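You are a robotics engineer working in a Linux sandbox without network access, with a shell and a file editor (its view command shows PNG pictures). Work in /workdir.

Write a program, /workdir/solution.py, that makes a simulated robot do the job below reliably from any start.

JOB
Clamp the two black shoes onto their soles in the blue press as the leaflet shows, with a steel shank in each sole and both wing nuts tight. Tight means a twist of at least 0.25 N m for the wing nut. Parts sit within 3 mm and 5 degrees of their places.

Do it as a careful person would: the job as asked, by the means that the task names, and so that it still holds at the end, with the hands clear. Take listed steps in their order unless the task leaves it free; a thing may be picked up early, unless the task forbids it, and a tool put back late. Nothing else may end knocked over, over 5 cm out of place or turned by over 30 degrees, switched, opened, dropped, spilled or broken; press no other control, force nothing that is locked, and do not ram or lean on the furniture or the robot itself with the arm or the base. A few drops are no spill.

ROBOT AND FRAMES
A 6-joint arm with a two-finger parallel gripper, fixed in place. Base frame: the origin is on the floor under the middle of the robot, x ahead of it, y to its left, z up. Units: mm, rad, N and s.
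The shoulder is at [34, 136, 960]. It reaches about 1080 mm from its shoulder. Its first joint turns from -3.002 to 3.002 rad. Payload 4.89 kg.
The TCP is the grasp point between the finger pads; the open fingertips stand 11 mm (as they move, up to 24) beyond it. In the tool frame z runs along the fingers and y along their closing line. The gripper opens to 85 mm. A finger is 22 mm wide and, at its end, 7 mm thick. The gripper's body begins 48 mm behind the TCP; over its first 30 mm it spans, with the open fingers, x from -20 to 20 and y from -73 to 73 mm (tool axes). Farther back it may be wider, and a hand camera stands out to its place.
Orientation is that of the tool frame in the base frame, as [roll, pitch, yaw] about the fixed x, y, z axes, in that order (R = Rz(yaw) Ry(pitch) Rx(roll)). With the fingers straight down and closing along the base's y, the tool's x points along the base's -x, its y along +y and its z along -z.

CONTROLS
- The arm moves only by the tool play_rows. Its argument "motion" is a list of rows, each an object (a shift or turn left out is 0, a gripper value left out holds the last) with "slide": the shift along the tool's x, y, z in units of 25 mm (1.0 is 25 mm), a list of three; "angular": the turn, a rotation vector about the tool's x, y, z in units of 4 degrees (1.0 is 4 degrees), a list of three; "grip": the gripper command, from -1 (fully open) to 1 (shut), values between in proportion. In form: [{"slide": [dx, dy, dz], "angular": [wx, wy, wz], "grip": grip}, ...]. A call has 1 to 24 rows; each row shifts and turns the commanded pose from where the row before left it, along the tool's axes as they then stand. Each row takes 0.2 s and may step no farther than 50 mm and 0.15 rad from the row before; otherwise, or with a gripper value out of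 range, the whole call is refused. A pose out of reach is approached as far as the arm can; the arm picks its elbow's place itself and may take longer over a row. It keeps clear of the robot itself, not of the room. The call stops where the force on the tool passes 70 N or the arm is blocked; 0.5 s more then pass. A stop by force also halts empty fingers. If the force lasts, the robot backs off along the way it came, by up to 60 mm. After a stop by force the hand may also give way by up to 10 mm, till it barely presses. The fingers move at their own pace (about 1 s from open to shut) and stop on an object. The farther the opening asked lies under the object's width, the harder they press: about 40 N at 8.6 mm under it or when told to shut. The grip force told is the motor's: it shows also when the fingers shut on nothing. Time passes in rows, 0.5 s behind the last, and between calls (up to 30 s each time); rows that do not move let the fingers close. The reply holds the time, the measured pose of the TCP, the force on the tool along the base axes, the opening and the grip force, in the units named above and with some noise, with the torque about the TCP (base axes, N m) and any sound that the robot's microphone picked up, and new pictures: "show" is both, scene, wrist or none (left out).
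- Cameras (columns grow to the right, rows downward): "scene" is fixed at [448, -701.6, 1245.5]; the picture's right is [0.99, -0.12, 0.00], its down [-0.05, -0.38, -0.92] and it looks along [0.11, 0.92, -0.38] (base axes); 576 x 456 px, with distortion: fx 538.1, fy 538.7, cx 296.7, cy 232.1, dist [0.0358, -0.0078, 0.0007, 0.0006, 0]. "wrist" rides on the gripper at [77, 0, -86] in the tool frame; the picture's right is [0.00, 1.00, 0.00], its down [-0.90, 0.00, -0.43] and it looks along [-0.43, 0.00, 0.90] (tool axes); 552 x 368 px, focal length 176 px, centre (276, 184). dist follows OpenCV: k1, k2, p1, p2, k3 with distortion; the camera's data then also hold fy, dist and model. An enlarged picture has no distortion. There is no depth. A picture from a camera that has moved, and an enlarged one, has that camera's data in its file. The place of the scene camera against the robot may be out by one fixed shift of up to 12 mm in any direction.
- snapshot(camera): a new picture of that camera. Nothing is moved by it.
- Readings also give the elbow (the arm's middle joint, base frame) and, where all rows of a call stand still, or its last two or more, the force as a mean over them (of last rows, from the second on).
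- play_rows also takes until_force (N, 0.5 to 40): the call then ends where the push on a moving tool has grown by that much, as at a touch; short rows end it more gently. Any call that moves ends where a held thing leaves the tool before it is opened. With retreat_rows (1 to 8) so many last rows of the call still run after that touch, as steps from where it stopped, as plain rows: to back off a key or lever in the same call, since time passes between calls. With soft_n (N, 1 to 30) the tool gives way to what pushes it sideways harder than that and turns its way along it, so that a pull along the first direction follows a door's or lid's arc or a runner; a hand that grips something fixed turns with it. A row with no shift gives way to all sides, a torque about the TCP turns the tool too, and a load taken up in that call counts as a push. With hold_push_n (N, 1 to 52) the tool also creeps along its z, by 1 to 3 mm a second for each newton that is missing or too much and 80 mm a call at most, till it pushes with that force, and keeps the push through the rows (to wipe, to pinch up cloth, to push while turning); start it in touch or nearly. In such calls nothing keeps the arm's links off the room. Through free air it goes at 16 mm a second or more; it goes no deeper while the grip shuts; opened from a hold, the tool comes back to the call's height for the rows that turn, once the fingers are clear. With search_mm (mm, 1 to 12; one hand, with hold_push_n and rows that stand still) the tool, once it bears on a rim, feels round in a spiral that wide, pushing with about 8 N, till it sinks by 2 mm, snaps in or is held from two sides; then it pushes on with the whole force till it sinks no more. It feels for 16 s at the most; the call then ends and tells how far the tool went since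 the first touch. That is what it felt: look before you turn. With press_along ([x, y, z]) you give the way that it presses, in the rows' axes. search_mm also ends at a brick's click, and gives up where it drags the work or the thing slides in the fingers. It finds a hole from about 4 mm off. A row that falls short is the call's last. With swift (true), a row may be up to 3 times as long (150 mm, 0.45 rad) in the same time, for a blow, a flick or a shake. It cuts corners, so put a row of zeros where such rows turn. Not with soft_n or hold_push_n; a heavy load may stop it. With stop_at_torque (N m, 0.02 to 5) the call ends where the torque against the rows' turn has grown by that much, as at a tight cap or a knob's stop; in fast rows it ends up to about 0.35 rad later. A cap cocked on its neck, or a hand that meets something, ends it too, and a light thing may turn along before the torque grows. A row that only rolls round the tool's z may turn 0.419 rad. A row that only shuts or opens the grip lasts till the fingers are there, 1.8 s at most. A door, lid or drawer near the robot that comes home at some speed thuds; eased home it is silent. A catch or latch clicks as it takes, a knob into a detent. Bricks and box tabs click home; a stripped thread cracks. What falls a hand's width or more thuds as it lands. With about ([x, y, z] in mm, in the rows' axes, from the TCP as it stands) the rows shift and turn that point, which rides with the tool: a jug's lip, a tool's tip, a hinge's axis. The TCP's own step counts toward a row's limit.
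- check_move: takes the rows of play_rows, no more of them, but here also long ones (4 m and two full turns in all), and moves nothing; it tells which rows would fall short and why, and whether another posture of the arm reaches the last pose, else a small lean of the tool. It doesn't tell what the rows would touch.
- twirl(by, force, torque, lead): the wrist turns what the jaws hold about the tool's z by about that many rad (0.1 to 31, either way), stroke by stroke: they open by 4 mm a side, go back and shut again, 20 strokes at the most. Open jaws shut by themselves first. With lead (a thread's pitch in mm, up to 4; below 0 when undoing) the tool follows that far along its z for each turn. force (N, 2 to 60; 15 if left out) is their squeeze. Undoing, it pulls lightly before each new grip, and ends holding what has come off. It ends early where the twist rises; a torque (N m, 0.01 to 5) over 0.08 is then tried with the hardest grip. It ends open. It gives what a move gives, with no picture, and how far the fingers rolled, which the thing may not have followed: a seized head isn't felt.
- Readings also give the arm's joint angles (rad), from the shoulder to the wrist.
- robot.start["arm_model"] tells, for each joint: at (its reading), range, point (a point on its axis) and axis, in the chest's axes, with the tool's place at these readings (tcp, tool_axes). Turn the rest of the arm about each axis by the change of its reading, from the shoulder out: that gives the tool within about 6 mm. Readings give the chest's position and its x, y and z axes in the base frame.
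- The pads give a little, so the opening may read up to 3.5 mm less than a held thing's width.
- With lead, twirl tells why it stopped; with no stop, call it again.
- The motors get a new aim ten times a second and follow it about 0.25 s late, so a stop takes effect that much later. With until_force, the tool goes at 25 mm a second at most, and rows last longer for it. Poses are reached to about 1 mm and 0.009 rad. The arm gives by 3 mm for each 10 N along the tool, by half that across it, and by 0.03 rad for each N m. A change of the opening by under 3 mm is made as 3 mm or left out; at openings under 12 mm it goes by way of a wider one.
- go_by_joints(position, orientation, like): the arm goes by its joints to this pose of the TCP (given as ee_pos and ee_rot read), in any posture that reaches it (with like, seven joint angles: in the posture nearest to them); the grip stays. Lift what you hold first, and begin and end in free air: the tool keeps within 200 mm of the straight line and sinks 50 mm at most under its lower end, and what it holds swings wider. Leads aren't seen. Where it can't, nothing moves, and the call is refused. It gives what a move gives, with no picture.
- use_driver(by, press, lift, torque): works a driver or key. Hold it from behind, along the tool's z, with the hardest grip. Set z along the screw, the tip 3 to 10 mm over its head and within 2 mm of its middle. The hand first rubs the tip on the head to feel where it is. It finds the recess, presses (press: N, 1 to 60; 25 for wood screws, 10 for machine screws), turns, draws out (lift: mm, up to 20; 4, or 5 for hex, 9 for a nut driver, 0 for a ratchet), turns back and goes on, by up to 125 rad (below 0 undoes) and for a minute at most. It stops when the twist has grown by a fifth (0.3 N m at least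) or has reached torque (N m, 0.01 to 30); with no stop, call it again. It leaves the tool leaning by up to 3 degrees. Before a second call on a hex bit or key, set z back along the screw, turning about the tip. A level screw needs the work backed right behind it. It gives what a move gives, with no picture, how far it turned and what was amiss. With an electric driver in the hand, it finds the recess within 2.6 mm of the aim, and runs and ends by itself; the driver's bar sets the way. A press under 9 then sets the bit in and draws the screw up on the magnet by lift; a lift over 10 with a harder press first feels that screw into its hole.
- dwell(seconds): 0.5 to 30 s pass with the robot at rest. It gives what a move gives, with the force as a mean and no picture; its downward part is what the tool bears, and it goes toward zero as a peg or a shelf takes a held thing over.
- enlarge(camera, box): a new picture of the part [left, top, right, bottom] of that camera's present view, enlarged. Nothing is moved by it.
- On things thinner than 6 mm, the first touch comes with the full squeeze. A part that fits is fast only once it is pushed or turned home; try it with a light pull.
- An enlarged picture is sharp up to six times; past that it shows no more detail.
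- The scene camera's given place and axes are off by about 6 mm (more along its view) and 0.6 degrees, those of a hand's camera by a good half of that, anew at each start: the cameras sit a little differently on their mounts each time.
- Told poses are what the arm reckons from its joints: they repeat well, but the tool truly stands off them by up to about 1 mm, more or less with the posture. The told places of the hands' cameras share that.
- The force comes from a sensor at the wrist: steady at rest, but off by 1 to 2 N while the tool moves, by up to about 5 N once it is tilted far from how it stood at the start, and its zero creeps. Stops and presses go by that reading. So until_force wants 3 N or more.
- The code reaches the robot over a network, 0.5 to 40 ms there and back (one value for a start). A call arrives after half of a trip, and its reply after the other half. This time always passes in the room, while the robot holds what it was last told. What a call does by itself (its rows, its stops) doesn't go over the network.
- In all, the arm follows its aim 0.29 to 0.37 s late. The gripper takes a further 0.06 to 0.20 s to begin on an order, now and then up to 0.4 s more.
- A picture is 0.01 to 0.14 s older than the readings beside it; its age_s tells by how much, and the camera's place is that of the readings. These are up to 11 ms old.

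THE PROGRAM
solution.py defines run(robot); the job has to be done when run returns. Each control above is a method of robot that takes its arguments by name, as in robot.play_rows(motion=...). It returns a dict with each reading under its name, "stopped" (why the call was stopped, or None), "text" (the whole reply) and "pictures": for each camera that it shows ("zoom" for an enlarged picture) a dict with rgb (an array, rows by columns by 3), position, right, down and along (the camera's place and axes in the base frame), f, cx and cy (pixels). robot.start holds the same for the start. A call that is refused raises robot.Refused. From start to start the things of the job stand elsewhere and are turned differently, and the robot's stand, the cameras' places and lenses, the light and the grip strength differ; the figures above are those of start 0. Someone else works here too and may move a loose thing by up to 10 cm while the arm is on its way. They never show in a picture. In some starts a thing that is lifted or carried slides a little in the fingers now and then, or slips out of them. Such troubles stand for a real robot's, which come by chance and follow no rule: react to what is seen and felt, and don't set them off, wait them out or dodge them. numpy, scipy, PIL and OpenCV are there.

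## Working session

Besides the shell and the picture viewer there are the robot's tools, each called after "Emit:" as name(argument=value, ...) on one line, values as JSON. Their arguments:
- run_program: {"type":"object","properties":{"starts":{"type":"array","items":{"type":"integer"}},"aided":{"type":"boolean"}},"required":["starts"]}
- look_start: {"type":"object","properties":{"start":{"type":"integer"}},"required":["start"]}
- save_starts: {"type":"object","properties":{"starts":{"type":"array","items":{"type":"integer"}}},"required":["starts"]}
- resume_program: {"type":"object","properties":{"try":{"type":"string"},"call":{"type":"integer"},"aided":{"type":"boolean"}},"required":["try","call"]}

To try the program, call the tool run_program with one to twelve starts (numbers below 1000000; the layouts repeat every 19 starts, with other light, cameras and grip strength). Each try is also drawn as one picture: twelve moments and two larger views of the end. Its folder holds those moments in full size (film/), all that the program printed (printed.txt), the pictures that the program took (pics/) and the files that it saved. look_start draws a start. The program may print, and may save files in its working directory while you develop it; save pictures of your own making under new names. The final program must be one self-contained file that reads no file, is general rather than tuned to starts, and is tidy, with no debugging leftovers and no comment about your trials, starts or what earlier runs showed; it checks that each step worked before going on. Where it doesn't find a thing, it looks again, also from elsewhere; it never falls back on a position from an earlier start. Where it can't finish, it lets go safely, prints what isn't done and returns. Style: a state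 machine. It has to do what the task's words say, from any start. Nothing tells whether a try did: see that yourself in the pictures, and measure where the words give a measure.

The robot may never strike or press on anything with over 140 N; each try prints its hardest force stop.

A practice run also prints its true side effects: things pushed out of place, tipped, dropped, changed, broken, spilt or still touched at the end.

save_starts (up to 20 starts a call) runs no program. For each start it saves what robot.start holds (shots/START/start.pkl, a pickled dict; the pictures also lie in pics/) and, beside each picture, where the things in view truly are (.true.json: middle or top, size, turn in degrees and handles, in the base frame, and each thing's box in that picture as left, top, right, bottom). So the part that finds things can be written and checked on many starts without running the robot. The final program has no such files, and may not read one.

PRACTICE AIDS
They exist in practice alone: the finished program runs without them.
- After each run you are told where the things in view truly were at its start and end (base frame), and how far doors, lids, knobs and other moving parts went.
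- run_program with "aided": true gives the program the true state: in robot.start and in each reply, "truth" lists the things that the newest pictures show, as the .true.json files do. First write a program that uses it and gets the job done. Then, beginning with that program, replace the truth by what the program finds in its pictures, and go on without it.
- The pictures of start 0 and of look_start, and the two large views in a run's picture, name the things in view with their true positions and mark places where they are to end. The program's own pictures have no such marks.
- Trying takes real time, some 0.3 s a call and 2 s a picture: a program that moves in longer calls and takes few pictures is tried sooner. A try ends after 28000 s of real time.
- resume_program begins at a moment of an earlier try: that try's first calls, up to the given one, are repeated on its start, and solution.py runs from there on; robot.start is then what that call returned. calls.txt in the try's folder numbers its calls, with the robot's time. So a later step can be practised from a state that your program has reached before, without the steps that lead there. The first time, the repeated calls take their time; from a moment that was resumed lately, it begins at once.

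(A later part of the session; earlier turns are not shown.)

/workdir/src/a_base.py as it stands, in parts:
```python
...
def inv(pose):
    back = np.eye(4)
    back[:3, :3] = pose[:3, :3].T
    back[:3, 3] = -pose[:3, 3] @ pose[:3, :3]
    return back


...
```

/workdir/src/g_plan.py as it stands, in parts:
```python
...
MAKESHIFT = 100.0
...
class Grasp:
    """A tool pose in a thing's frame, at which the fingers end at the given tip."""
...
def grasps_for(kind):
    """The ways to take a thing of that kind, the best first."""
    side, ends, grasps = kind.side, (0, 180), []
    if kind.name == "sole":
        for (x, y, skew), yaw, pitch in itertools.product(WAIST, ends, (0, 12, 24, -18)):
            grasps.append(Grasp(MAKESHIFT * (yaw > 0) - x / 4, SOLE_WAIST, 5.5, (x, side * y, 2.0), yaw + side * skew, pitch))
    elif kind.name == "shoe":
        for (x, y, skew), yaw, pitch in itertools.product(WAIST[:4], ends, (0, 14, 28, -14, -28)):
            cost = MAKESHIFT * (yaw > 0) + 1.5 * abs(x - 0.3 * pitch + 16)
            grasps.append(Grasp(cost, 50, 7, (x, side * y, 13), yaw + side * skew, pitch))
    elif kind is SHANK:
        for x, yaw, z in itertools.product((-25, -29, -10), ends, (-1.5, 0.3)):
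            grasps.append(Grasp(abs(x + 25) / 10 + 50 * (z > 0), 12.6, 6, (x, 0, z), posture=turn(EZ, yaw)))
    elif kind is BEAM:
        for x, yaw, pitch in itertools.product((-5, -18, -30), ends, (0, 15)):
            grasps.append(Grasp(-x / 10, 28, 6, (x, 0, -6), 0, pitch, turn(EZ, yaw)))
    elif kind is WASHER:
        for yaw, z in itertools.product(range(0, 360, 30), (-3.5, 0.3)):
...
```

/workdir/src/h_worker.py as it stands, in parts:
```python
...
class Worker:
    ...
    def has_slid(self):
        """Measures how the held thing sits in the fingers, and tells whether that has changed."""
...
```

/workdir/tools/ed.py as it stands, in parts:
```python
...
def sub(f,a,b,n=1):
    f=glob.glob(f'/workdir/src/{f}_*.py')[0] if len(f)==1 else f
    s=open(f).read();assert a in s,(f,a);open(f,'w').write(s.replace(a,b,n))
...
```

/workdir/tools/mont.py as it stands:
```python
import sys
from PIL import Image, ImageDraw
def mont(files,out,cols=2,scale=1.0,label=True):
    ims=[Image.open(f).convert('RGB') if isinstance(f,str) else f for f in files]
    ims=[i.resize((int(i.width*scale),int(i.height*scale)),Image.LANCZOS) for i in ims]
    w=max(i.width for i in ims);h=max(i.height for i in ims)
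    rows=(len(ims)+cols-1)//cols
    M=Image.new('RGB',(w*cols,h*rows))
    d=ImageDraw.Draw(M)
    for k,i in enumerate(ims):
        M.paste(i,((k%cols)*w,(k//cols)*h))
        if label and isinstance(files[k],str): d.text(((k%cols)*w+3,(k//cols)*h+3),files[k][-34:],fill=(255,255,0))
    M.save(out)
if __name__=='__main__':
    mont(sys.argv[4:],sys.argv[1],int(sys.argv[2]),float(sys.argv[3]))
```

```bash
cd /workdir; cat src/h_worker.py; cat tools/hook.py; cat tools/mk.sh tools/lg.sh
```

```text
# ---------------------------------------------------------------- handling

TIGHT_TORQUE = 0.5


class Worker:
    """Looks at things, takes them, sets them down and turns the wing nuts."""

    def __init__(self, robot):
        self.robot, self.arm = robot, Arm(robot)
        self.planner = Planner(self.arm)
        self.things = self.planner.things
        self.lens = robot.start["pictures"]["wrist"]
        self.mount = inv(self.arm.pose) @ told_pose(self.lens)
        self.white = (0.0, 0.0)
        self.held = self.in_hand = self.grasp = self.taken_at = None

    # ---- looking

    def picture(self, box):
        self.arm.rest()
        return self.robot.enlarge(camera="wrist", box=[int(edge) for edge in box])["pictures"]["zoom"]

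    def look(self, box):
        picture = self.picture(box)
        fingers = fingers_shape(round(max(0, self.arm.opening - 3 * bool(self.held))))
        return View(picture, self.arm.pose @ self.mount, self.white, [(fingers, self.arm.pose)])

    def look_at(self, shape, pose, margin=15.0):
        """A view that frames the shape at that pose."""
        size = np.array(self.lens["rgb"].shape[1::-1])
        points = apply(inv(self.arm.pose @ self.mount) @ pose, shape.points)
        scale = self.lens["f"] / np.maximum(points[:, 2:], 20)
        low = np.clip(((points[:, :2] - margin) * scale).min(axis=0) + size / 2, 0, size)
        high = np.clip(((points[:, :2] + margin) * scale).max(axis=0) + size / 2, 0, size)
        extent = size * max(0.25, *((high - low) / size))
        corner = np.clip((low + high - extent) / 2, 0, size - extent)
        return self.look([*corner, *(corner + extent)])

    def find_bench(self):
        """Finds the press, makes it the origin, and calibrates the hand's camera on it."""
        arm = self.arm
        arm.move_frame(shift(z=BENCH_HEIGHT))
        views = [View(picture, inv(arm.frame) @ told_pose(picture)) for picture in self.robot.start["pictures"].values()]
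        press, score = best_fit(find_press(view, (-300, -700), (1100, 1100)) for view in views)
        arm.move_frame(flat(*press[:2, 3], 0, yaw_of(press)))
        arm.move(shift(z=max(0, 320 - arm.aim[2, 3])) @ arm.aim, opening=FULL_OPENING)
        pictures, tools = [], []
        for pose in (hand(-10, 0, 300), hand(-10, 0, 300, -90), hand(-10, 0, 300, 90), hand(0, 0, 200)):
            arm.move(hand(-10, 0, 300), pose)
            pictures.append(self.picture([110, 30, 442, 251]))
            tools.append(arm.pose)
        press, score = find_press(View(pictures[0], tools[0] @ self.mount), (-200, -200), (200, 200))
        self.mount, press, score = calibrate(pictures, tools, self.mount, press)
        view = View(pictures[0], inv(press) @ tools[0] @ self.mount)
        footprints = np.linspace([[-90, y, PAD_TOP] for y in (SOLE_Y, -SOLE_Y)], [[30, y, PAD_TOP] for y in (SOLE_Y, -SOLE_Y)], 20)
        self.white = np.median(tint_of(sample(view.levels, view.project(footprints))), axis=(0, 1))
        arm.move_frame(press)

    def search(self, things, stations):
        """Looks for the things from these tool poses."""
        views = []
        for station in stations:
            self.travel(station, FULL_OPENING)
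            views.append(self.look([96, 0, 456, 240]))
        for thing in things:
            pose, score = thing.kind.search(views, self.planner.obstacles(thing))
            thing.pose = pose if score > SEEN else None

    def measure(self, thing, views, rough=False):
        others, pose = self.planner.obstacles(thing), thing.pose
        if rough:
            pose, _ = thing.kind.polish(pose, views, others)
        pose, score = thing.kind.settle(pose, views, others)
        if score < SEEN_AGAIN:
            thing.lose(thing.pose)
            raise Retry(f"the {thing.name} is not where it should be")
        thing.pose = pose

    def has_slid(self):
        """Measures how the held thing sits in the fingers, and tells whether that has changed."""
        self.check_hold()
        thing = self.held
        view = self.look_at(thing.shape, self.arm.pose @ self.in_hand)
        self.check_hold()
        tool, others = self.arm.pose, self.planner.obstacles(thing)
        shape = thing.shape.narrowed(self.arm.opening / SOLE_WAIST) if thing.name == "sole" else thing.shape
        before, pads = tool @ self.in_hand, tool @ shift(z=fingertip(self.arm.opening) - 6)

        def swung(pitches):
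            return best_fit(align(shape, pads @ turn(EY, pitch) @ inv(pads) @ before, [view],
                                  np.r_[3, 0.7, 3, np.radians([0.3, 5, 1])], 5, others, pads) for pitch in pitches)

        same, same_score = align(shape, before, [view], np.r_[0, 0.7, 0, np.radians([0, 0, 1])], 1.5, others, pads)
        slid, slid_score = swung((0, 5, -5))
        if slid_score < SEEN:
            slid, slid_score = swung(range(-60, 61, 5))
        marks = view.edges_of(shape, same, others)[0][:, 0]
        rays = [apply(pose, marks) - view.eye for pose in (same, slid)]
        seen_shift = np.linalg.norm(np.cross(unit(rays[0]), rays[1]), axis=1).max(initial=0)
        changed = seen_shift > 0.7 and slid_score > same_score + 0.04
        self.in_hand = inv(tool) @ (slid if changed else same)
        self.debug = (same_score, slid_score, seen_shift, inv(pads) @ slid @ inv(same) @ pads)
        return changed

    def check_hold(self):
        if self.held and self.arm.opening < 2.5:
            thing, self.held = self.held, None
            thing.lose(self.arm.pose @ self.in_hand)
            raise Retry(f"the {thing.name} has slipped out of the fingers")

    # ---- moving

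    def travel(self, goal, opening=None):
        cargo = [(fingers_shape(round(width)), np.eye(4)) for width in (self.arm.opening, opening or self.arm.opening)]
        if self.held:
            cargo.append((self.held.shape, self.in_hand))
        stations = self.planner.way(goal, cargo, self.planner.obstacles(self.held))
        self.move(*stations, opening=opening, step=25 if self.held else 45)

    def move(self, *poses, **options):
        stopped = self.arm.move(*poses, **options)
        if stopped:
            raise Retry(f"the arm stopped: {stopped}")

    def hover(self, goal, points):
        """Comes down to the goal until the points, in the tool frame, truly stand over their places."""
        for allowed in np.linspace(0.2, 0.5, 8) * (1 + np.ptp(points, axis=0).max() / 400):
            self.move(nudged(goal, np.r_[1, 1, 4, [0.012] * 3]), goal, goal)
            if np.linalg.norm((apply(self.arm.pose, points) - apply(goal, points))[:, :2], axis=1).max() < allowed:
                break

    def look_aside(self, thing):
        """A view of the thing from its side, which shows its height and how it leans."""
        across = 130 * unit(np.cross(thing.pose[:3, 0], EZ) if thing.shape.ball[1] > 30 else EY)
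        x, y, z = min((thing.pose[:3, 3] + across, thing.pose[:3, 3] - across), key=lambda spot: np.hypot(spot[0] + 99, spot[1]))
        self.travel(hand(np.clip(x + 40, -100, 100), y, max(z + 80, 130 if abs(y) > 230 else 185)), FULL_OPENING)
        return self.look_at(thing.shape, thing.pose, 25)

    def tell_ends(self, saddle):
        """Finds which end of an upright saddle has the leg, which does not show from above."""
        views, others = [self.look_aside(saddle)], self.planner.obstacles(saddle)
        saddle.pose, _ = best_fit(SADDLE.polish(saddle.pose @ turn(EZ, yaw), views, others) for yaw in (0, 180))
        self.measure(saddle, views)

    def take(self, thing, grasp):
        arm, planned = self.arm, thing.pose
        if thing.kind is SADDLE and tilt_of(planned) < 45:
            self.tell_ends(thing)
        self.travel(planned @ grasp.pose @ shift(z=-STAND_OFF), FULL_OPENING)
        views = [self.look_at(thing.shape, planned)]
        self.measure(thing, views, rough=True)
        if thing.kind.offset(planned, thing.pose) > 5:
            raise Retry(f"the {thing.name} lies otherwise than expected")
        arm.grip(grasp.opening)
        self.move(thing.pose @ grasp.pose @ shift(z=-25), step=5, until_force=10)
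        views.append(self.look_at(thing.shape, thing.pose))
        self.measure(thing, views)
        goal = thing.pose @ grasp.pose
        arm.move(goal @ shift(z=-22), goal, step=3, until_force=6)
        if apart(arm.pose, goal)[0] > 2.5:
            thing.lose(thing.pose)
            raise Retry(f"something is in the way to the {thing.name}")
        views.append(self.look_at(thing.shape, thing.pose))
        self.measure(thing, views)
        arm.grip(0)
        if not 0.75 * grasp.width - 1 < arm.opening < grasp.width + 5:
            arm.grip(grasp.opening)
            raise Retry(f"the fingers missed the {thing.name}")
        self.held, self.grasp, self.taken_at = thing, grasp, arm.pose
        self.in_hand = inv(arm.pose) @ thing.pose
        self.in_hand = shift(y=-(self.in_hand @ grasp.pose @ shift(z=fingertip(grasp.width)))[1, 3]) @ self.in_hand
        self.move(shift(z=30) @ arm.aim, step=8)
        self.has_slid()

    def set_down(self, target, goal):
        """Carries the held thing to the goal and lowers it home."""
        arm = self.arm
        marks = self.held.shape.bounds if target.marks is None else target.marks

        def tool_at(height):
            tool = shift(z=height) @ goal @ inv(self.in_hand)
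            if apart(tool, goal @ self.grasp.pose)[1] > 15:
                raise Retry(f"the {self.held.name} has swung round in the fingers")
            return tool

        def height():
            return np.mean(apply(arm.pose @ self.in_hand, marks) - apply(goal, marks), axis=0)[2] - target.drop

        self.travel(tool_at(target.entry + 30))
        self.has_slid()
        for _ in range(5):
            self.move(tool_at(target.entry + 25), tool_at(target.entry + 7), step=5, until_force=10)
            self.hover(tool_at(target.entry + 3), apply(self.in_hand, marks))
            if self.has_slid():
                continue
            arm.move(shift(z=(target.drop or -3) - target.entry - 3) @ arm.aim, step=2, until_force=7)
            if height() > 2.5 and target.tight:
                arm.play([{}] * 4, arm.aim, hold_push_n=8, search_mm=4, press_along=(-arm.aim[2, :3]).tolist())
            self.check_hold()
            if height() < (2.5 if target.tight else 7):
                return
            self.move(shift(z=target.entry + 5 - height()) @ arm.aim, step=5)
        raise Retry(f"the {self.held.name} does not go home")

    def put_back(self):
        """Lowers the held thing where it was taken or, failing that, where the hand is, and lets it go."""
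        arm = self.arm
        hangs = max(0, -apply(self.taken_at @ self.in_hand, self.held.shape.points)[:, 2].min())
        try:
            self.travel(shift(z=30 + hangs) @ self.taken_at)
            arm.move(self.taken_at, step=4, until_force=10)
        except Retry:
            arm.move(shift(z=25 - arm.aim[2, 3]) @ arm.aim, step=4, until_force=7)
        self.check_hold()
        self.let_go()

    def let_go(self, opening=None):
        arm, thing = self.arm, self.held
        thing.pose = arm.pose @ self.in_hand
        opening = opening or self.grasp.opening
        for width in np.arange(opening, arm.opening + 3, -11)[::-1]:
            arm.grip(width)
        self.held = None
        self.move(arm.aim @ shift(z=-25), step=8)
        self.move(arm.aim @ shift(z=25 - STAND_OFF), step=20)

    # ---- wing nuts

    def twist(self, seat, degrees, step, sink=0.0, **options):
        """Turns the hand clockwise about the stud. Returns why it stopped early, or None."""
        arm = self.arm
        shares = np.linspace(0, 1, int(np.ceil(abs(degrees) / step)) + 1)[1:]
        poses = [seat @ flat(0, 0, -sink * share, -degrees * share) @ inv(seat) @ arm.aim for share in shares]
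        return arm.play(rows_through(arm.aim, poses), poses[-1], **options)

    def start_thread(self, seat):
        """Turns the held nut under a light push until it holds against a pull."""
        arm = self.arm
        for _ in range(3):
            self.twist(seat, heading_of(arm.aim) - 90, 8)
            self.twist(seat, 180, 8, hold_push_n=5, stop_at_torque=0.3)
            down = arm.aim
            holds = arm.move(shift(z=4) @ down, step=1, until_force=5)
            arm.move(down, step=1, until_force=3)
            self.check_hold()
            if holds:
                return
        raise Retry("the wing nut does not take the thread")

    def grip_nut(self, nut, seat):
        """Takes a nut on its stud by the hub, with the wrist wound back as far as the wings allow."""
        arm, height = self.arm, max(nut.pose[2, 3], seat[2, 3]) + 1.5 + fingertip(20.6)
        tool = hand(*seat[:2, 3], height, 60 + wrap(yaw_of(nut.pose) - 60, 180))
        if apart(arm.aim, tool)[0] > 10:
            self.travel(shift(z=40) @ tool, 58)
            self.move(tool, step=5, until_force=8)
        else:
            arm.grip(58)
            middle = (heading_of(arm.aim) + heading_of(tool)) / 2
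            self.move(hand(*tool[:3, 3], middle), tool)
        arm.rest()
        zero = arm.torque[2]
        arm.grip(0)
        if not 16 < arm.opening < 28:
            raise Retry("the fingers missed the wing nut")
        return zero

    def run_down(self, nut, seat):
        """Turns the nut down its stud until it bears."""
        for _ in range(24):
            self.grip_nut(nut, seat)
            in_hand = inv(self.arm.aim) @ flat(*seat[:2, 3], nut.pose[2, 3], yaw_of(self.arm.aim))
            stopped = self.twist(seat, 180, 8, THREAD_PITCH / 2, stop_at_torque=0.2)
            nut.pose = self.arm.aim @ in_hand
            if stopped:
                break
        self.leave_nut(nut)

    def tighten(self, nut, seat):
        """Turns the nut on in small steps. Returns the steady twist that it bore."""
        arm, borne = self.arm, 0.0
        zero = self.grip_nut(nut, seat)
        for _ in range(50):
            self.twist(seat, 3, 3)
            arm.rest()
            borne = arm.torque[2] - zero
            if borne > TIGHT_TORQUE:
                break
        self.leave_nut(nut)
        return borne

    def leave_nut(self, nut):
        """Lets go of a nut on its stud and sees how it stands."""
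        self.arm.grip(58)
        self.move(shift(z=40) @ self.arm.aim, step=15)
        views, others = [self.look_at(nut.shape, nut.pose)], self.planner.obstacles(nut)
        nut.pose, _ = best_fit(NUT.fit(nut.pose @ turn(EZ, yaw), views, others, 3) for yaw in range(0, 180, 12))
        self.measure(nut, views, rough=True)


# ---- development hooks
import pickle,time,os,traceback,sys
np.set_printoptions(precision=1,suppress=True,linewidth=200)
_f=open('log.txt','w');_t0=time.process_time();_V=[];_F=[];_W=[None];_depth=[0];_truth=[None];_calls=[0]
import builtins
def L(*a): builtins.print(f'{_calls[0]:3d}',*a,file=_f,flush=True)
def p6(T): return None if T is None else ' '.join(f'{x:.1f}' for x in np.r_[T[:3,3],Rotation.from_matrix(T[:3,:3]).as_euler('xyz',degrees=True)])
def tp6(T): return p6(T@turn(EY,180))
_KEY={'sole':'gum','shoe':'black','saddle':'press saddle'}
def terr(shape,T):
    k=[k for k in ON_BENCH if k.shape is shape]
    if not _truth[0] or not k or T is None: return ''
    k=k[0];F=_W[0].arm.frame;c=apply(T,shape.bounds.mean(0))
    tr=[(c-apply(inv(F),t['centre']),wrap(yaw_of(F@T)-t['yaw'],k.period or 1e-3),t['tilt']) for t in _truth[0] if _KEY.get(k.name,k.name) in t['name'] and 'tilt' in t]
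    if not tr: return ''
    e=min(tr,key=lambda e:np.linalg.norm(e[0]));return f'| err {e[0]} {e[1]:.1f} tilt {e[2]}'
_seen={}
def _changes(truth):
    w=_W[0];F=inv(w.arm.frame)
    for t in truth:
        if 'centre' not in t: continue
        old=_seen.setdefault(t['name'],[]);c=np.array(t['centre'],float)
        if any(np.linalg.norm(c-o)<3 for o in old): continue
        old.append(c)
        if _calls[0]>36 and not (w.held and _KEY.get(w.held.name,w.held.name) in t['name']): L('  NEWPOS',t['name'],apply(F,c),round(wrap(t.get('yaw',0)+yaw_of(F))),t.get('tilt'))
class Spy:
    def __init__(s,r): s.r=r;s.start=r.start;s.Refused=r.Refused
    def __getattr__(s,n):
        def call(**k):
            r=getattr(s.r,n)(**k);_calls[0]+=1
            if r.get('truth'):
                _truth[0]=r['truth'];_changes(r['truth'])
            m=k.get('motion',[])
            if 'ee_pos' in r and _W[0] and (r['stopped'] or len(k)>1 or n!='play_rows' or (m and list(m[0])==['grip'])):
                a=_W[0].arm;old=a.reading;a.reading=r
                L('  ',n[:4],{x:y for x,y in k.items() if x!='motion'} or '',tp6(a.pose),'w',r['width'],'ff',r['finger_force'],'F',a.force,'M',np.round(a.torque,2).tolist(),(r['stopped'] or '').replace('the force on the tool changed by','dF')[:90],
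                  *[l for l in r['text'].split('\n') if l.split(':')[0] not in s.start and not l.startswith(('mean force','stopped','joints allow'))])
                a.reading=old
            return r
        return call
def _wrap(c,n,after):
    f=getattr(c,n)
    def g(*a,**k):
        _depth[0]+=1
        try: r=f(*a,**k)
        finally: _depth[0]-=1
        if _depth[0]==0: after(n,r,*a,**k)
        return r
    setattr(c,n,g)
def _fit(n,r,shape,name,views):
    ids=[getattr(v,'id',-1) for v in views]
    if r[0] is not None: _F.append((name,[k.shape for k in ON_BENCH].index(shape) if name!='press' else -1,r[0],ids))
    if n!='polish' or r[1]<.6: L(f'  #{len(_F)-1}',n,name,'v',ids[-1:],p6(r[0]),f's={r[1]:.2f}',terr(shape,r[0]))
for _n in ('fit','polish','settle'): _wrap(Kind,_n,lambda n,r,k,pose,views,*a,**kw:_fit(n,r,k.shape,k.name,views))
_wrap(Kind,'search',lambda n,r,k,views,*a,**kw:_fit(n,r,k.shape,k.name,views))
_look=Worker.look
def _l(w,*a,**k):
    v=_look(w,*a,**k);v.id=len(_V)
    _V.append(dict(png=cv2.imencode('.png',v.rgb.astype(np.uint8))[1],f=v.focal,c=v.centre+.5,pose=v.pose,white=v.white,tool=w.arm.pose,w=w.arm.opening,things=[t.pose for t in w.things],truth=_truth[0],frame=w.arm.frame,mount=w.mount,call=_calls[0],in_hand=w.in_hand));return v
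Worker.look=_l
_mh=Worker.has_slid
def _m(w,*a,**k):
    th=w.held;_depth[0]+=1
    try: r=_mh(w,*a,**k)
    finally: _depth[0]-=1
    class v: id=len(_V)-1
    d=w.debug
    _fit(('SLID ' if r else 'held ')+f'{d[1]:.2f} {d[2]:.1f} ['+p6(d[3])+']',(w.arm.pose@w.in_hand,d[0]),th.shape,th.kind.name,[v]);return r
Worker.has_slid=_m
_tk=Worker.take
def _t(w,thing,grasp,*a,**k):
    L('TAKE',thing.kind.name,p6(thing.pose),'tool',tp6(thing.pose@grasp.pose),'w',grasp.width,f'cpu {time.process_time()-_t0:.0f}');return _tk(w,thing,grasp,*a,**k)
Worker.take=_t
_wi=Worker.__init__
def _i(w,r): _wi(w,r);_W[0]=w
Worker.__init__=_i
_ri=Retry.__init__
def _r(s,*a): L('RETRY',*a);_ri(s,*a)
Retry.__init__=_r
for _s in State:
    if hasattr(Job,_s.name.lower()):
        def _g(j,f=getattr(Job,_s.name.lower()),n=_s.name):
            L('==',n,f'cpu {time.process_time()-_t0:.0f}',(p6(j.errand.goal)+' tool '+tp6(j.errand.goal@j.errand.grasp.pose)) if n=='PLACE' else '');return f(j)
        setattr(Job,_s.name.lower(),_g)
_print=print;_P=[]
def print(*a): L('PRINT',*a);_P.append(' '.join(map(str,a)))
_run=run
def run(robot):
    try: _run(Spy(robot))
    except Exception: L(traceback.format_exc());print(traceback.format_exc()[-100:])
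    L(f'cpu {time.process_time()-_t0:.0f}');_print(len(_P),_P[-1][:100])
    pickle.dump((_V,_F),open('views.pkl','wb'))
cd /workdir; cat src/*.py $1 tools/hook.py > solution.py; cd /tmp && python3 - <<'E'
import ast,builtins,pickle
src=open('/workdir/solution.py').read();G={};exec(src,G)
import symtable
def walk(t):
    for s in t.get_symbols():
        if s.is_global() and s.is_referenced() and s.get_name() not in G and not hasattr(builtins,s.get_name()) and t.get_name()!='top': print('UNDEFINED',s.get_name(),t.get_name())
    for c in t.get_children(): walk(c)
walk(symtable.symtable(src,'s','exec'))
class R:
    start=pickle.load(open('/workdir/shots/0/start.pkl','rb'));Refused=KeyError
    def play_rows(s,**k): raise SystemExit('smoke ok')
G['run'](R())
E
# lg.sh RUN [from to]  : overview, or all lines of these calls
f=$(ls -d /workdir/runs/$1* | head -1)/log.txt
if [ -z "$2" ]; then grep -E "TAKE|RETRY|SLID|NEWPOS|Error|PRINT (the|Not|Done)" $f | grep -vE "NEWPOS.*(flap|last|rest|board|leaflet)" | sed -E 's/ tool .*//; s/TAKE ([a-z ]+) (-?[0-9]+)\.[0-9] (-?[0-9]+)\.[0-9] (-?[0-9]+).*/TAKE \1 \2 \3 \4/; s/ v \[.*s=/ s=/; s/; the commanded.*//' | cut -c1-120 | tr -s ' ' | tr '\n' ';'; echo
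else awk -v a=$2 -v b=$3 '$1>=a && $1<=b' $f | sed -E "s/\{'until_force': ([0-9]+)\}/uf\1/; s/stopped in row ([0-9]+): dF.*/STOP\1/; s/-0\.0\b/0/g" | tr -s ' ' | cut -c1-${4:-150}; fi
```

```bash
cd /workdir; cat tools/ed.py; cat tools/dev.py | head -120; cat tools/sv.py
```

```text
import glob
def sub(f,a,b,n=1):
    f=glob.glob(f'/workdir/src/{f}_*.py')[0] if len(f)==1 else f
    s=open(f).read();assert a in s,(f,a);open(f,'w').write(s.replace(a,b,n))
def between(f,a,b,new):
    f=glob.glob(f'/workdir/src/{f}_*.py')[0] if len(f)==1 else f
    s=open(f).read();i=s.index(a);j=s.index(b,i+1) if b else len(s);open(f,'w').write(s[:i]+new+s[j:])
import glob,pickle,json,sys,time
from PIL import Image
sys.path.insert(0,'/workdir/tools')
from mont import mont
for f in sorted(glob.glob('/workdir/src/*.py')): exec(compile(open(f).read(),f,'exec'))
np.set_printoptions(precision=2,suppress=True,linewidth=200)
def p6(T): return np.r_[T[:3,3],Rotation.from_matrix(T[:3,:3]).as_euler('xyz',degrees=True)]
def loadpics(d):
    out=[]
    for f in sorted(glob.glob(d+'/pics/*zoom.png')):
        p=json.load(open(f[:-3]+'json'));p['rgb']=np.array(Image.open(f).convert('RGB'));out.append(p)
    return out
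def overlay(view,items,scale=1.5,crop=True,size=None,gamma=.75,others=()):
    P=[view.project(apply(T,view.edges_of(S,T,others)[0][:,0])) for S,T in items]
    P=np.concatenate(P) if P else np.zeros((0,2))
    lo,hi=np.zeros(2),view.size.astype(float)
    if crop and len(P): lo=np.maximum(P.min(0)-15,0);hi=np.minimum(P.max(0)+15,view.size)
    if size: scale=min(size[0]/(hi-lo)[0],size[1]/(hi-lo)[1])
    M=np.array([[scale,0,-lo[0]*scale],[0,scale,-lo[1]*scale]])
    im=cv2.warpAffine((255*(view.rgb/255)**gamma).astype(np.uint8),M,tuple(((hi-lo)*scale).astype(int)),flags=cv2.INTER_CUBIC)
    for p in (P-lo)*scale: cv2.circle(im,tuple(np.round(p*4).astype(int)),3,(0,255,0),-1,cv2.LINE_AA,2)
    return im
def show(ims,cols=1,out='/workdir/v/a.png'): mont([Image.fromarray(i) for i in ims],out,cols)
def gridview(view,T,xr,yr,z,s,grid=10,axes=(0,1,2)):
    xs=np.arange(xr[0],xr[1],1/s);ys=np.arange(yr[1],yr[0],-1/s)
    X,Y=np.meshgrid(xs,ys);P=np.zeros(X.shape+(3,));P[...,axes[0]]=X;P[...,axes[1]]=Y;P[...,axes[2]]=z
    im=np.clip(sample(view.rgb,view.project(apply(T,P)),cv2.INTER_CUBIC),0,255)
    if not grid: return im
    im=(255*(im/255.)**.75).astype(np.uint8)
    for x in range(int(np.ceil(xr[0]/grid))*grid,xr[1],grid):
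        for y in range(int(np.ceil(yr[0]/grid))*grid,yr[1],grid):
            c=(int(round((x-xr[0])*s)),int(round((yr[1]-y)*s)));cv2.circle(im,c,1 if x and y else 2,(0,255,255),-1)
        if x%(2*grid)==0: cv2.putText(im,str(x),(int((x-xr[0])*s)-8,10),0,.35,(255,0,0))
    for y in range(int(np.ceil(yr[0]/grid))*grid,yr[1],grid):
        cv2.putText(im,str(y),(0,int((yr[1]-y)*s)+3),0,.35,(255,0,0))
    return im
def fitshape(build,x0,sig,views,reach=(3,2,1,1),kin=0.3,others=()):
    """build(x)->list of polylines/edges array (N,4,3) of fixed N + Shape for visibility"""
    x0=np.array(x0,float);n=len(x0);x=np.r_[x0,np.zeros(3*len(views))];x0=x.copy();sig=np.r_[np.broadcast_to(sig,n),[kin]*3*len(views)]
    for r in reach:
      for it in range(3):
        global along
        old=along;counts=[]
        def rec(a,b,s):
            p=old(a,b,s);counts.append(len(p));return p
        along=rec;S=build(x[:n]);var=[]
        for k in range(n):
            itc=iter(counts)
            def rep(a,b,s):
                c=next(itc);return a+(b-a)*((np.arange(c)+.5)/c)[:,None]
            along=rep;xx=x[:n].copy();xx[k]+=1e-3*sig[k];var.append(build(xx).points)
        along=old
        A=[];B=[];W=[]
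        for i,v in enumerate(views):
            e,_=v.edges_of(S,np.eye(4),others)
            if len(e)<3: continue
            key={p.tobytes():j for j,p in enumerate(S.points)};idx=[key[p.tobytes()] for p in e[:,0]]
            px,nr=v.trace(e,inv(v.pose));sc=v.focal/np.linalg.norm(e[:,0].mean(0)-v.eye);w=max(.8,r*sc/2)
            o,s,cr=v.crossings(px,nr,2.5*w);ww=cr*np.sqrt(s)*np.exp(-.5*(o/w)**2);j=ww.argmax(1);o=o[np.arange(len(j)),j];ww=ww.max(1);ww=ww/(ww+.3)
            J=np.zeros((len(e),len(x)))
            for k in range(n): J[:,k]=1e3*((v.project(var[k][idx])-px)*nr).sum(1)
            for k in range(3): J[:,n+3*i+k]=((v.project(e[:,0]+np.eye(3)[k]*kin)-px)*nr).sum(1)
            A.append(J);B.append(o);W.append(ww)
        A,B,W=map(np.concatenate,(A,B,W))
        st=np.linalg.solve((A.T*W)@A+np.eye(len(x))*2,A.T@(W*B)-2*(x-x0)/sig)*sig
        x+=st
        for i,v in enumerate(views): v.pose[:3,3]-=st[n+3*i:n+3*i+3]
    print('rms px',np.sqrt((W*B*B).sum()/W.sum()),'w',W.mean(),'kin',np.abs(x[n:]).max())
    return x[:n]
def getv(*names):
    V=pickle.load(open('/workdir/views.pkl','rb'));return [View(V[n][0],inv(V[n][1])@told_pose(V[n][0])@V[n][2]) for n in names]
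def logs():
    out={}
    for f in glob.glob('/workdir/runs/00[89]_*/log.pkl')+glob.glob('/workdir/runs/010_*/log.pkl'): out[int(f.split('start')[1].split('/')[0])]=f
    return dict(sorted(out.items()))
def load(d):
    d=glob.glob(f'/workdir/runs/{d}*')[0] if not d.startswith('runs') else d
    return pickle.load(open(d+'/views.pkl','rb'))
def mkview(v): return View(dict(rgb=cv2.imdecode(v['png'],1),f=v['f'],cx=v['c'][0],cy=v['c'][1]),v['pose'].copy(),v['white'],[(fingers_shape(round(v['w'])),v['tool'])])
def planner_at(run,vi):
    V,F=load(run);v=V[vi];d=glob.glob(f'/workdir/runs/{run}*')[0]
    class R: start=pickle.load(open(f'/workdir/shots/{int(d.split("start")[1])%19}/start.pkl','rb'))
    j=Job(R);a=j.arm;a.frame=v['frame'];a.aim=v['tool'];T=a.frame@a.aim
    a.reading=dict(R.start,ee_pos=T[:3,3],ee_rot=Rotation.from_matrix(T[:3,:3]).as_euler('xyz'),width=v['w'])
    q=a.kinematics.solve(T)
    if q is not None: a.reading['joint angles']=q
    for t,p in zip(j.things,v['things']): t.pose=p
    j.worker.mount=v['mount']
    return j
# sv.py RUN cols width items..   item: N (fit number), vN (plain view), N:V (fit N drawn in view V), aV (all things in view V)
exec(open('/workdir/tools/dev.py').read())
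V,F=load(sys.argv[1]);cols=int(sys.argv[2]);w=int(sys.argv[3]);ims=[]
for a in sys.argv[4:]:
    if a[0]=='v': vi=int(a[1:]);it=[]
    elif a[0]=='a': vi=int(a[1:]);it=[(k.shape,T) for k,T in zip(ON_BENCH,V[vi]['things']) if T is not None]
    else:
        n,si,T,ids=F[int(a.split(':')[0])];vi=int(a.split(':')[1]) if ':' in a else ids[-1];it=[(ON_BENCH[si].shape if si>=0 else PRESS,T)]
    im=overlay(mkview(V[vi]),it,w/552,crop=False);cv2.putText(im,a,(3,12),0,.45,(255,255,0));ims.append(im)
show(ims,cols)
```

```bash
cd /workdir; python3 - <<'E'
import sys;sys.path.insert(0,'tools')
from ed import *
sub('g',"""            cost = MAKESHIFT * (yaw > 0) + 1.5 * abs(x - 0.3 * pitch + 16)
            grasps.append(Grasp(cost, 50, 7, (x, side * y, 13), yaw + side * skew, pitch))""",
"""            cost = MAKESHIFT * (yaw > 0) + abs(x + 15) + max(pitch, 0)
            grasps.append(Grasp(cost, 53, 7, (x, side * min(y, 2.6), 13), yaw + side * skew, pitch))""")
sub('h',"def has_slid(self):","def has_slid(self, just_taken=False):")
sub('h',"        self.in_hand = inv(tool) @ (slid if changed else same)\n","        if changed or just_taken:\n            self.in_hand = inv(tool) @ (slid if changed else same)\n")
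sub('h',"""step=8)
        self.has_slid()""","""step=8)
        self.has_slid(just_taken=True)""")
E
bash tools/mk.sh
```

```text
smoke ok
```

Emit:
run_program(starts=[16,12], aided=true)

```text
start 16: the program ran to its end; ended at 2561 s after 1692 calls; force stops 0; side effects: none; picture: runs/024_start16/film.png
truly, at the start (base frame, mm): left gum cup sole middle [306.0, 581.0, 746.0], turned 45.0 degrees; left black shoe without sole middle [244.0, 678.0, 777.0], turned 44.0 degrees; press saddle middle [147.0, 751.0, 777.0], turned 53.0 degrees; steel shank middle [95.0, 560.0, 759.0], turned -45.0 degrees; press washer middle [155.0, 500.0, 759.0], turned -45.0 degrees; right gum cup sole middle [670.0, 217.0, 746.0], turned 45.0 degrees; right black shoe without sole middle [750.0, 139.0, 777.0], turned 44.0 degrees; press saddle middle [909.0, 128.0, 752.0], turned 31.0 degrees; steel shank middle [523.0, 110.0, 759.0], turned -45.0 degrees; press washer middle [583.0, 51.0, 759.0], turned -45.0 degrees; press beam middle [314.0, 474.0, 749.0], turned 45.0 degrees; wing nut middle [73.0, 512.0, 751.0], turned -57.0 degrees; wing nut middle [652.0, 137.0, 751.0], turned -135.0 degrees; right hardware board middle [570.0, 64.0, 752.0], turned -45.0 degrees; leaflet middle [603.0, 514.0, 873.0], turned -45.0 degrees
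truly, at the end (base frame, mm): left gum cup sole middle [407.0, 388.0, 768.0], turned 44.0 degrees; left black shoe without sole middle [407.0, 388.0, 806.0], turned 44.0 degrees; press saddle middle [405.0, 387.0, 828.0], turned 45.0 degrees; press washer middle [345.0, 422.0, 879.0], turned -68.0 degrees; right gum cup sole middle [477.0, 319.0, 768.0], turned 45.0 degrees; right black shoe without sole middle [477.0, 319.0, 806.0], turned 45.0 degrees; press saddle middle [477.0, 318.0, 828.0], turned 45.0 degrees; press washer middle [510.0, 258.0, 879.0], turned -10.0 degrees; press beam middle [428.0, 338.0, 869.0], turned -45.0 degrees; wing nut middle [346.0, 422.0, 891.0], turned -39.0 degrees; wing nut middle [510.0, 258.0, 891.0], turned -45.0 degrees; leaflet middle [603.0, 514.0, 873.0], turned -45.0 degrees; right hardware board middle [570.0, 64.0, 752.0], turned -45.0 degrees; right saddle rest middle [782.0, 60.0, 766.0], turned 45.0 degrees
truly, parts that move: far heel flap of the upper turns from 110 (shut) to 0 (open) degrees: -0 at the start, -0 to -0 on the way, -0 at the end; heel end flap of the upper turns from 110 (shut) to 0 (open) degrees: -0 at the start, -0 to -0 on the way, -0 at the end
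4 Done.

start 12: the program ran to its end; ended at 463 s after 303 calls; force stops 0; side effects: none; picture: runs/024_start12/film.png
truly, at the start (base frame, mm): left gum cup sole middle [412.0, 617.0, 746.0], turned 45.0 degrees; left black shoe without sole middle [337.0, 700.0, 777.0], turned 48.0 degrees; press saddle middle [268.0, 751.0, 777.0], turned 47.0 degrees; steel shank middle [202.0, 592.0, 759.0], turned -51.0 degrees; press washer middle [256.0, 527.0, 759.0], turned -51.0 degrees; right gum cup sole middle [776.0, 253.0, 746.0], turned 45.0 degrees; right black shoe without sole middle [889.0, 213.0, 777.0], turned 43.0 degrees; press saddle middle [912.0, 69.0, 777.0], turned 51.0 degrees; steel shank middle [632.0, 147.0, 759.0], turned -45.0 degrees; press washer middle [691.0, 87.0, 759.0], turned -45.0 degrees; press beam middle [420.0, 509.0, 749.0], turned 45.0 degrees; wing nut middle [393.0, 624.0, 757.0], turned -166.0 degrees; wing nut middle [818.0, 299.0, 757.0], turned -154.0 degrees; right hardware board middle [679.0, 100.0, 752.0], turned -45.0 degrees
truly, at the end (base frame, mm): left gum cup sole middle [514.0, 423.0, 768.0], turned 45.0 degrees; left black shoe without sole middle [337.0, 700.0, 777.0], turned 48.0 degrees; press saddle middle [268.0, 751.0, 777.0], turned 47.0 degrees; steel shank middle [564.0, 332.0, 767.0], turned -135.0 degrees; press washer middle [256.0, 527.0, 759.0], turned -51.0 degrees; right gum cup sole middle [584.0, 355.0, 768.0], turned 45.0 degrees; right black shoe without sole middle [889.0, 213.0, 777.0], turned 43.0 degrees; press saddle middle [912.0, 69.0, 777.0], turned 51.0 degrees; steel shank middle [490.0, 405.0, 767.0], turned 45.0 degrees; press washer middle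 [691.0, 87.0, 759.0], turned -45.0 degrees; press beam middle [420.0, 509.0, 749.0], turned 45.0 degrees; wing nut middle [138.0, 658.0, 751.0], turned -134.0 degrees; wing nut middle [717.0, 304.0, 751.0], turned -135.0 degrees; left saddle rest middle [269.0, 752.0, 766.0], turned 47.0 degrees; left hardware board middle [244.0, 541.0, 752.0], turned -51.0 degrees
truly, parts that move: heel end flap of the upper turns from 110 (shut) to 0 (open) degrees: -0 at the start, -0 to -0 on the way, -0 at the end; far heel flap of the upper turns from 110 (shut) to 0 (open) degrees: -0 at the start, -0 to -0 on the way, -0 at the end
4 Not done: the right shank is not in place
```

```bash
cd /workdir; bash tools/lg.sh 024_start16; bash tools/lg.sh 024_start12; tail -30 runs/024_start12/log.txt | cut -c1-170
```

```text
 34 TAKE sole 64 257 0; 48 #21 SLID 0.82 0.7 [-0.4 -0.1 0.2 -0.6 0.2 0.3] sole s=0.73 | err [-0.8 0.2 0.7] 0.5 tilt 0; 68 TAKE sole 64 -257 0; 82 #30 SLID 0.81 0.9 [-0.7 0.1 0.4 0.2 0.3 -0.2] sole s=0.72 | err [-1.1 -0.8 -0. ] -0.2 tilt 0; 99 TAKE shank -114 -229 18;131 TAKE shank -99 390 18;164 TAKE shoe 90 370 0;197 TAKE shoe 66 -370 0;227 TAKE saddle 72 489 37;263 TAKE saddle 170 -489 12;284 #89 SLID 0.68 2.5 [0.8 -0.2 1.8 -0.1 -2.1 -0.1] saddle s=0.62 | err [-1.6 -1.9 -0.9] 1.6 tilt 45;299 TAKE saddle 32 -449 35;336 TAKE beam -5 175 9;369 TAKE washer -99 306 19;403 TAKE washer -114 -313 19;434 TAKE wing nut -149 372 0;465 TAKE wing nut -79 480 -1;493 TAKE wing nut 0 380 -2;522 TAKE wing nut 1 299 -1;552 TAKE wing nut 40 240 -1;581 TAKE wing nut 80 300 -2;609 TAKE wing nut 60 240 -1;643 TAKE wing nut 99 299 -1;675 TAKE wing nut 59 240 -1;704 TAKE wing nut 100 299 -1;735 TAKE wing nut 60 239 -2;766 TAKE wing nut 99 300 -1;793 TAKE wing nut 60 239 -1;827 TAKE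 wing nut 100 300 -1;860 TAKE wing nut 59 240 -1;892 TAKE wing nut 99 299 -1;922 TAKE wing nut 60 239 -1;951 TAKE wing nut 99 300 -1;980 TAKE wing nut 60 240 -1;1011 TAKE wing nut 99 300 -1;1040 TAKE wing nut 59 241 -1;1070 TAKE wing nut 100 300 -1;1100 TAKE wing nut 61 240 -1;1132 TAKE wing nut 99 300 -1;1160 TAKE wing nut 60 240 -1;1187 TAKE wing nut 100 300 -1;1215 TAKE wing nut 60 240 -1;1244 TAKE wing nut 100 300 -1;1273 TAKE wing nut 60 240 -2;1301 TAKE wing nut 100 300 -1;1335 TAKE wing nut 59 240 -1;1366 TAKE wing nut 100 299 -1;1398 TAKE wing nut 59 239 -0;1442 NEWPOS wing nut [-19. 116.5 156.9] -110 0;1462 NEWPOS wing nut [-19. 116.5 153.9] -111 0;1482 NEWPOS wing nut [-19. 116.5 150.9] -71 0;1486 TAKE wing nut -5 -300 0;1533 NEWPOS wing nut [ -19.3 -115.5 156.9] -112 0;1553 NEWPOS wing nut [ -19.3 -115.5 153.9] -112 0;1573 NEWPOS wing nut [ -19.3 -115.5 150.9] -73 0;1619 PRINT the right wing nut bears 0.58 N m;1659 PRINT the left wing nut bears 0.53 N m;1691 PRINT the right wing nut bears 0.50 N m;1692 PRINT Done.;
 34 TAKE wing nut 55 275 6; 64 TAKE sole 64 258 1; 78 #30 SLID 0.80 1.1 [-0.9 -0.2 0.3 -0.7 0.1 0.4] sole s=0.73 | err [ 0.1 0.2 -0.1] 0.1 tilt 0;102 TAKE wing nut 127 -254 7;136 TAKE sole 64 -257 0;150 #48 SLID 0.80 1.4 [-0.6 0.2 -1.0 -0.0 0.4 0.3] sole s=0.75 | err [-0.8 -0.7 0.7] -0.6 tilt 0;168 TAKE shank -111 -230 18;199 TAKE shank -101 387 18;236 RETRY the shank sits 1.7 mm and 1.9 degrees off;238 TAKE shank -30 -52 26;249 NEWPOS steel shank [-29.2 -50. 27. ] 179 0;250 RETRY the fingers missed the shank;252 RETRY the shank cannot be taken as it lies;303 PRINT Not done: the right shank is not in place;
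242    play  -56.7 -54.2 121.8 0.8 1.8 0.6 w 24.4 ff 0.1 F [-0.2 -0.2 -0.1] M [0.03, -0.04, 0.03] 
243    play {'until_force': 10} -58.3 -53.1 73.4 0.2 0.2 0.5 w 24.4 ff 0.1 F [-0.6 -0.4  0.7] M [0.06, -0.09, 0.03] 
245   #73 settle shank v [54] -29.9 -52.9 26.2 0.3 1.5 0.6 s=0.94 | err [ 0.7 -0.1 -0.6] -0.4 tilt 2
246    play {'until_force': 6} -58.0 -53.4 52.4 0.3 1.2 0.5 w 24.4 ff 0.5 F [ 0.6 -0.2  1.4] M [0.0, -0.01, 0.04] 
248   #74 settle shank v [55] -29.1 -52.9 24.6 0.0 0.0 0.6 s=0.93 | err [ 0.  -0.1 -1.2] -0.4 tilt 0
249   NEWPOS steel shank [-29.2 -50.   27. ] 179 0
249    play  -58.3 -53.2 52.2 0.6 1.7 0.5 w 0.0 ff 10.6 F [-0.3 -0.3  3.1] M [0.04, -0.09, 0.02] 
250    play  -58.6 -53.1 52.2 0.7 1.6 0.5 w 24.7 ff 0.1 F [-0.3  0.6  3.1] M [-0.01, 0.01, 0.01] 
250 RETRY the fingers missed the shank
250 PRINT FETCH: the fingers missed the shank
250 == RECOVER cpu 60 
252 == CHOOSE cpu 60 
252 RETRY the shank cannot be taken as it lies
252 PRINT CHOOSE: the shank cannot be taken as it lies
252 == RECOVER cpu 62 
254 == SEARCH cpu 62 
260   #75 search shank v [57] 164.8 -209.4 6.5 0.1 0.2 170.9 s=0.34 | err [ 194.  -158.   -19.4] -9.1 tilt 0
260   #76 search rest v [57] -145.6 55.6 -5.5 -2.4 -0.0 -90.0 s=0.36 
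260   #77 search rest v [57] -145.6 55.6 -5.5 -2.4 -0.0 -90.0 s=0.36 
260 == SEARCH cpu 65 
281   #77 search shank v [64] None s=0.00 
281   #78 search rest v [64] 31.7 -484.3 1.0 0.1 0.3 5.9 s=0.72 | err [ -27.1 -938.5    0.8] 3.9 tilt 0
281   #79 search rest v [64] 30.0 453.0 5.0 -0.2 -0.2 1.8 s=0.51 | err [-29.   -1.2   4.8] -0.2 tilt 0
281 == CHOOSE cpu 69 
281 == SEARCH cpu 69 
302   #79 search shank v [71] None s=0.00 
302 == CHOOSE cpu 71 
302 == FINISH cpu 71 
303 PRINT Not done: the right shank is not in place
303 cpu 71
```

View /workdir/runs/024_start16/film.png

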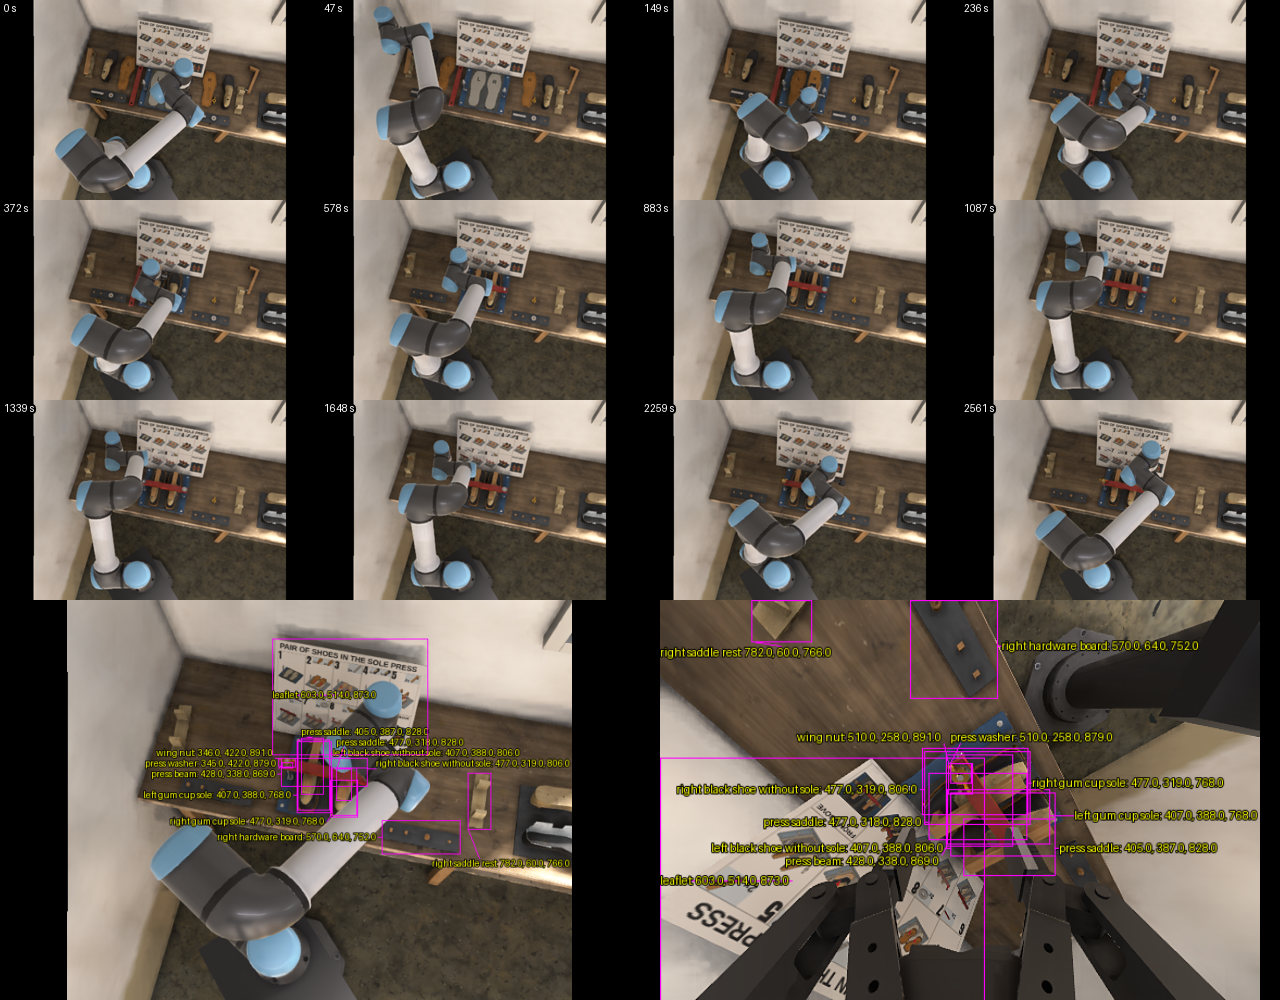

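```bash
cd /workdir; bash tools/lg.sh 024_start12 199 240 190; python3 tools/sv.py 024_start12 2 600 v50 v51 v52 v55
```

```text
199 #61 settle shank v [44] -30.4 52.7 25.2 0.0 0 179.7 s=0.96 | err [-0.5 0.1 -0.7] -0.4 tilt 0
199 == CHOOSE cpu 57 
199 == FETCH cpu 57 
199 TAKE shank -101.8 387.8 18.8 0.6 0 84.5 tool -104.0 362.9 41.8 0.6 0 84.5 w 12.6 cpu 57
202 #63 settle shank v [45] -101.2 388.0 17.5 0.0 0 84.4 s=0.96 | err [ 0.3 -0.4 -0.3] 0.4 tilt 0
203 play -102.4 363.0 111.2 0.7 0.2 84.2 w 24.7 ff 0.1 F [ 0.2 -0.5 -0.4] M [0.09, 0.02, 0.03] 
204 play uf10 -104.1 362.7 65.6 0.1 0 84.3 w 24.7 ff 0.0 F [ 0.2 -0.2 0.3] M [0.03, 0.03, 0.04] 
206 #64 settle shank v [46] -101.4 388.1 17.4 0.0 0 84.4 s=0.83 | err [ 0.1 -0.3 -0.4] 0.4 tilt 0
207 play uf6 -103.9 362.9 40.2 0.1 0 84.3 w 24.7 ff 0.1 F [-0.3 -0.3 0.3] M [0.03, -0.04, 0.03] 
209 #65 settle shank v [47] -101.4 388.0 17.8 0.0 0 84.5 s=0.87 | err [ 0.1 -0.4 -0.1] 0.4 tilt 0
210 play -103.9 362.9 40.3 0.1 0 84.3 w 12.5 ff 20.7 F [-0.4 -0.5 0.5] M [0.03, -0.03, 0.03] 
213 #66 held 0.89 0.2 [-0.5 0 0.4 0 -0.2 0] shank v [48] -101.6 388.1 47.0 0.0 0.0 84.2 s=0.87 | err [-0.1 -0.3 -0.9] 0.1 tilt 0
213 == PLACE cpu 58 -29.6 -53.2 25.1 0.0 0.0 0.5 tool -54.6 -53.4 48.1 0.0 0 0.5
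216 #67 held 0.77 0.2 [-0.8 -0.1 1.0 0.0 -0.4 -0.1] shank v [49] -29.5 -52.9 59.7 0.1 -0.2 0.8 s=0.74 | err [-0.4 -0.1 -0.2] -0.2 tilt 0
217 play uf10 -54.3 -53.7 60.3 0.3 -0.2 0.4 w 12.5 ff 20.7 F [ 0.6 0. -0.5] M [-0.01, 0.08, 0.03] 
227 #68 held 0.84 0.2 [-0.2 0 0.0 0.0 0.0 -0.1] shank v [50] -29.9 -52.8 34.1 0.1 0.0 0.5 s=0.81 | err [ 0.6 -0.1 -0.8] -0.5 tilt 0
228 play uf7 -55.2 -53.4 52.7 0.2 -0.1 0.6 w 12.5 ff 21.3 F [-0.1 0.1 -0.2] M [-0.01, -0.03, 0.03] 
229 play -55.2 -53.4 52.7 0.2 -0.1 0.6 w 25.5 ff 0.1 F [-0.3 0.2 0.1] M [0.0, -0.07, 0.02] 
231 == CHECK cpu 59 
236 #70 settle shank v [52] -30.5 -52.9 26.5 0.8 1.7 0.6 s=0.95 | err [ 0.1 -0.1 -0.3] -0.5 tilt 2
236 RETRY the shank sits 1.7 mm and 1.9 degrees off
236 PRINT CHECK: the shank sits 1.7 mm and 1.9 degrees off
236 == RECOVER cpu 59 
238 == CHOOSE cpu 59 
238 == FETCH cpu 59 
238 TAKE shank -30.5 -52.9 26.5 0.8 1.7 0.6 tool -58.7 -53.5 52.2 0.8 1.7 0.6 w 12.6 cpu 59
```

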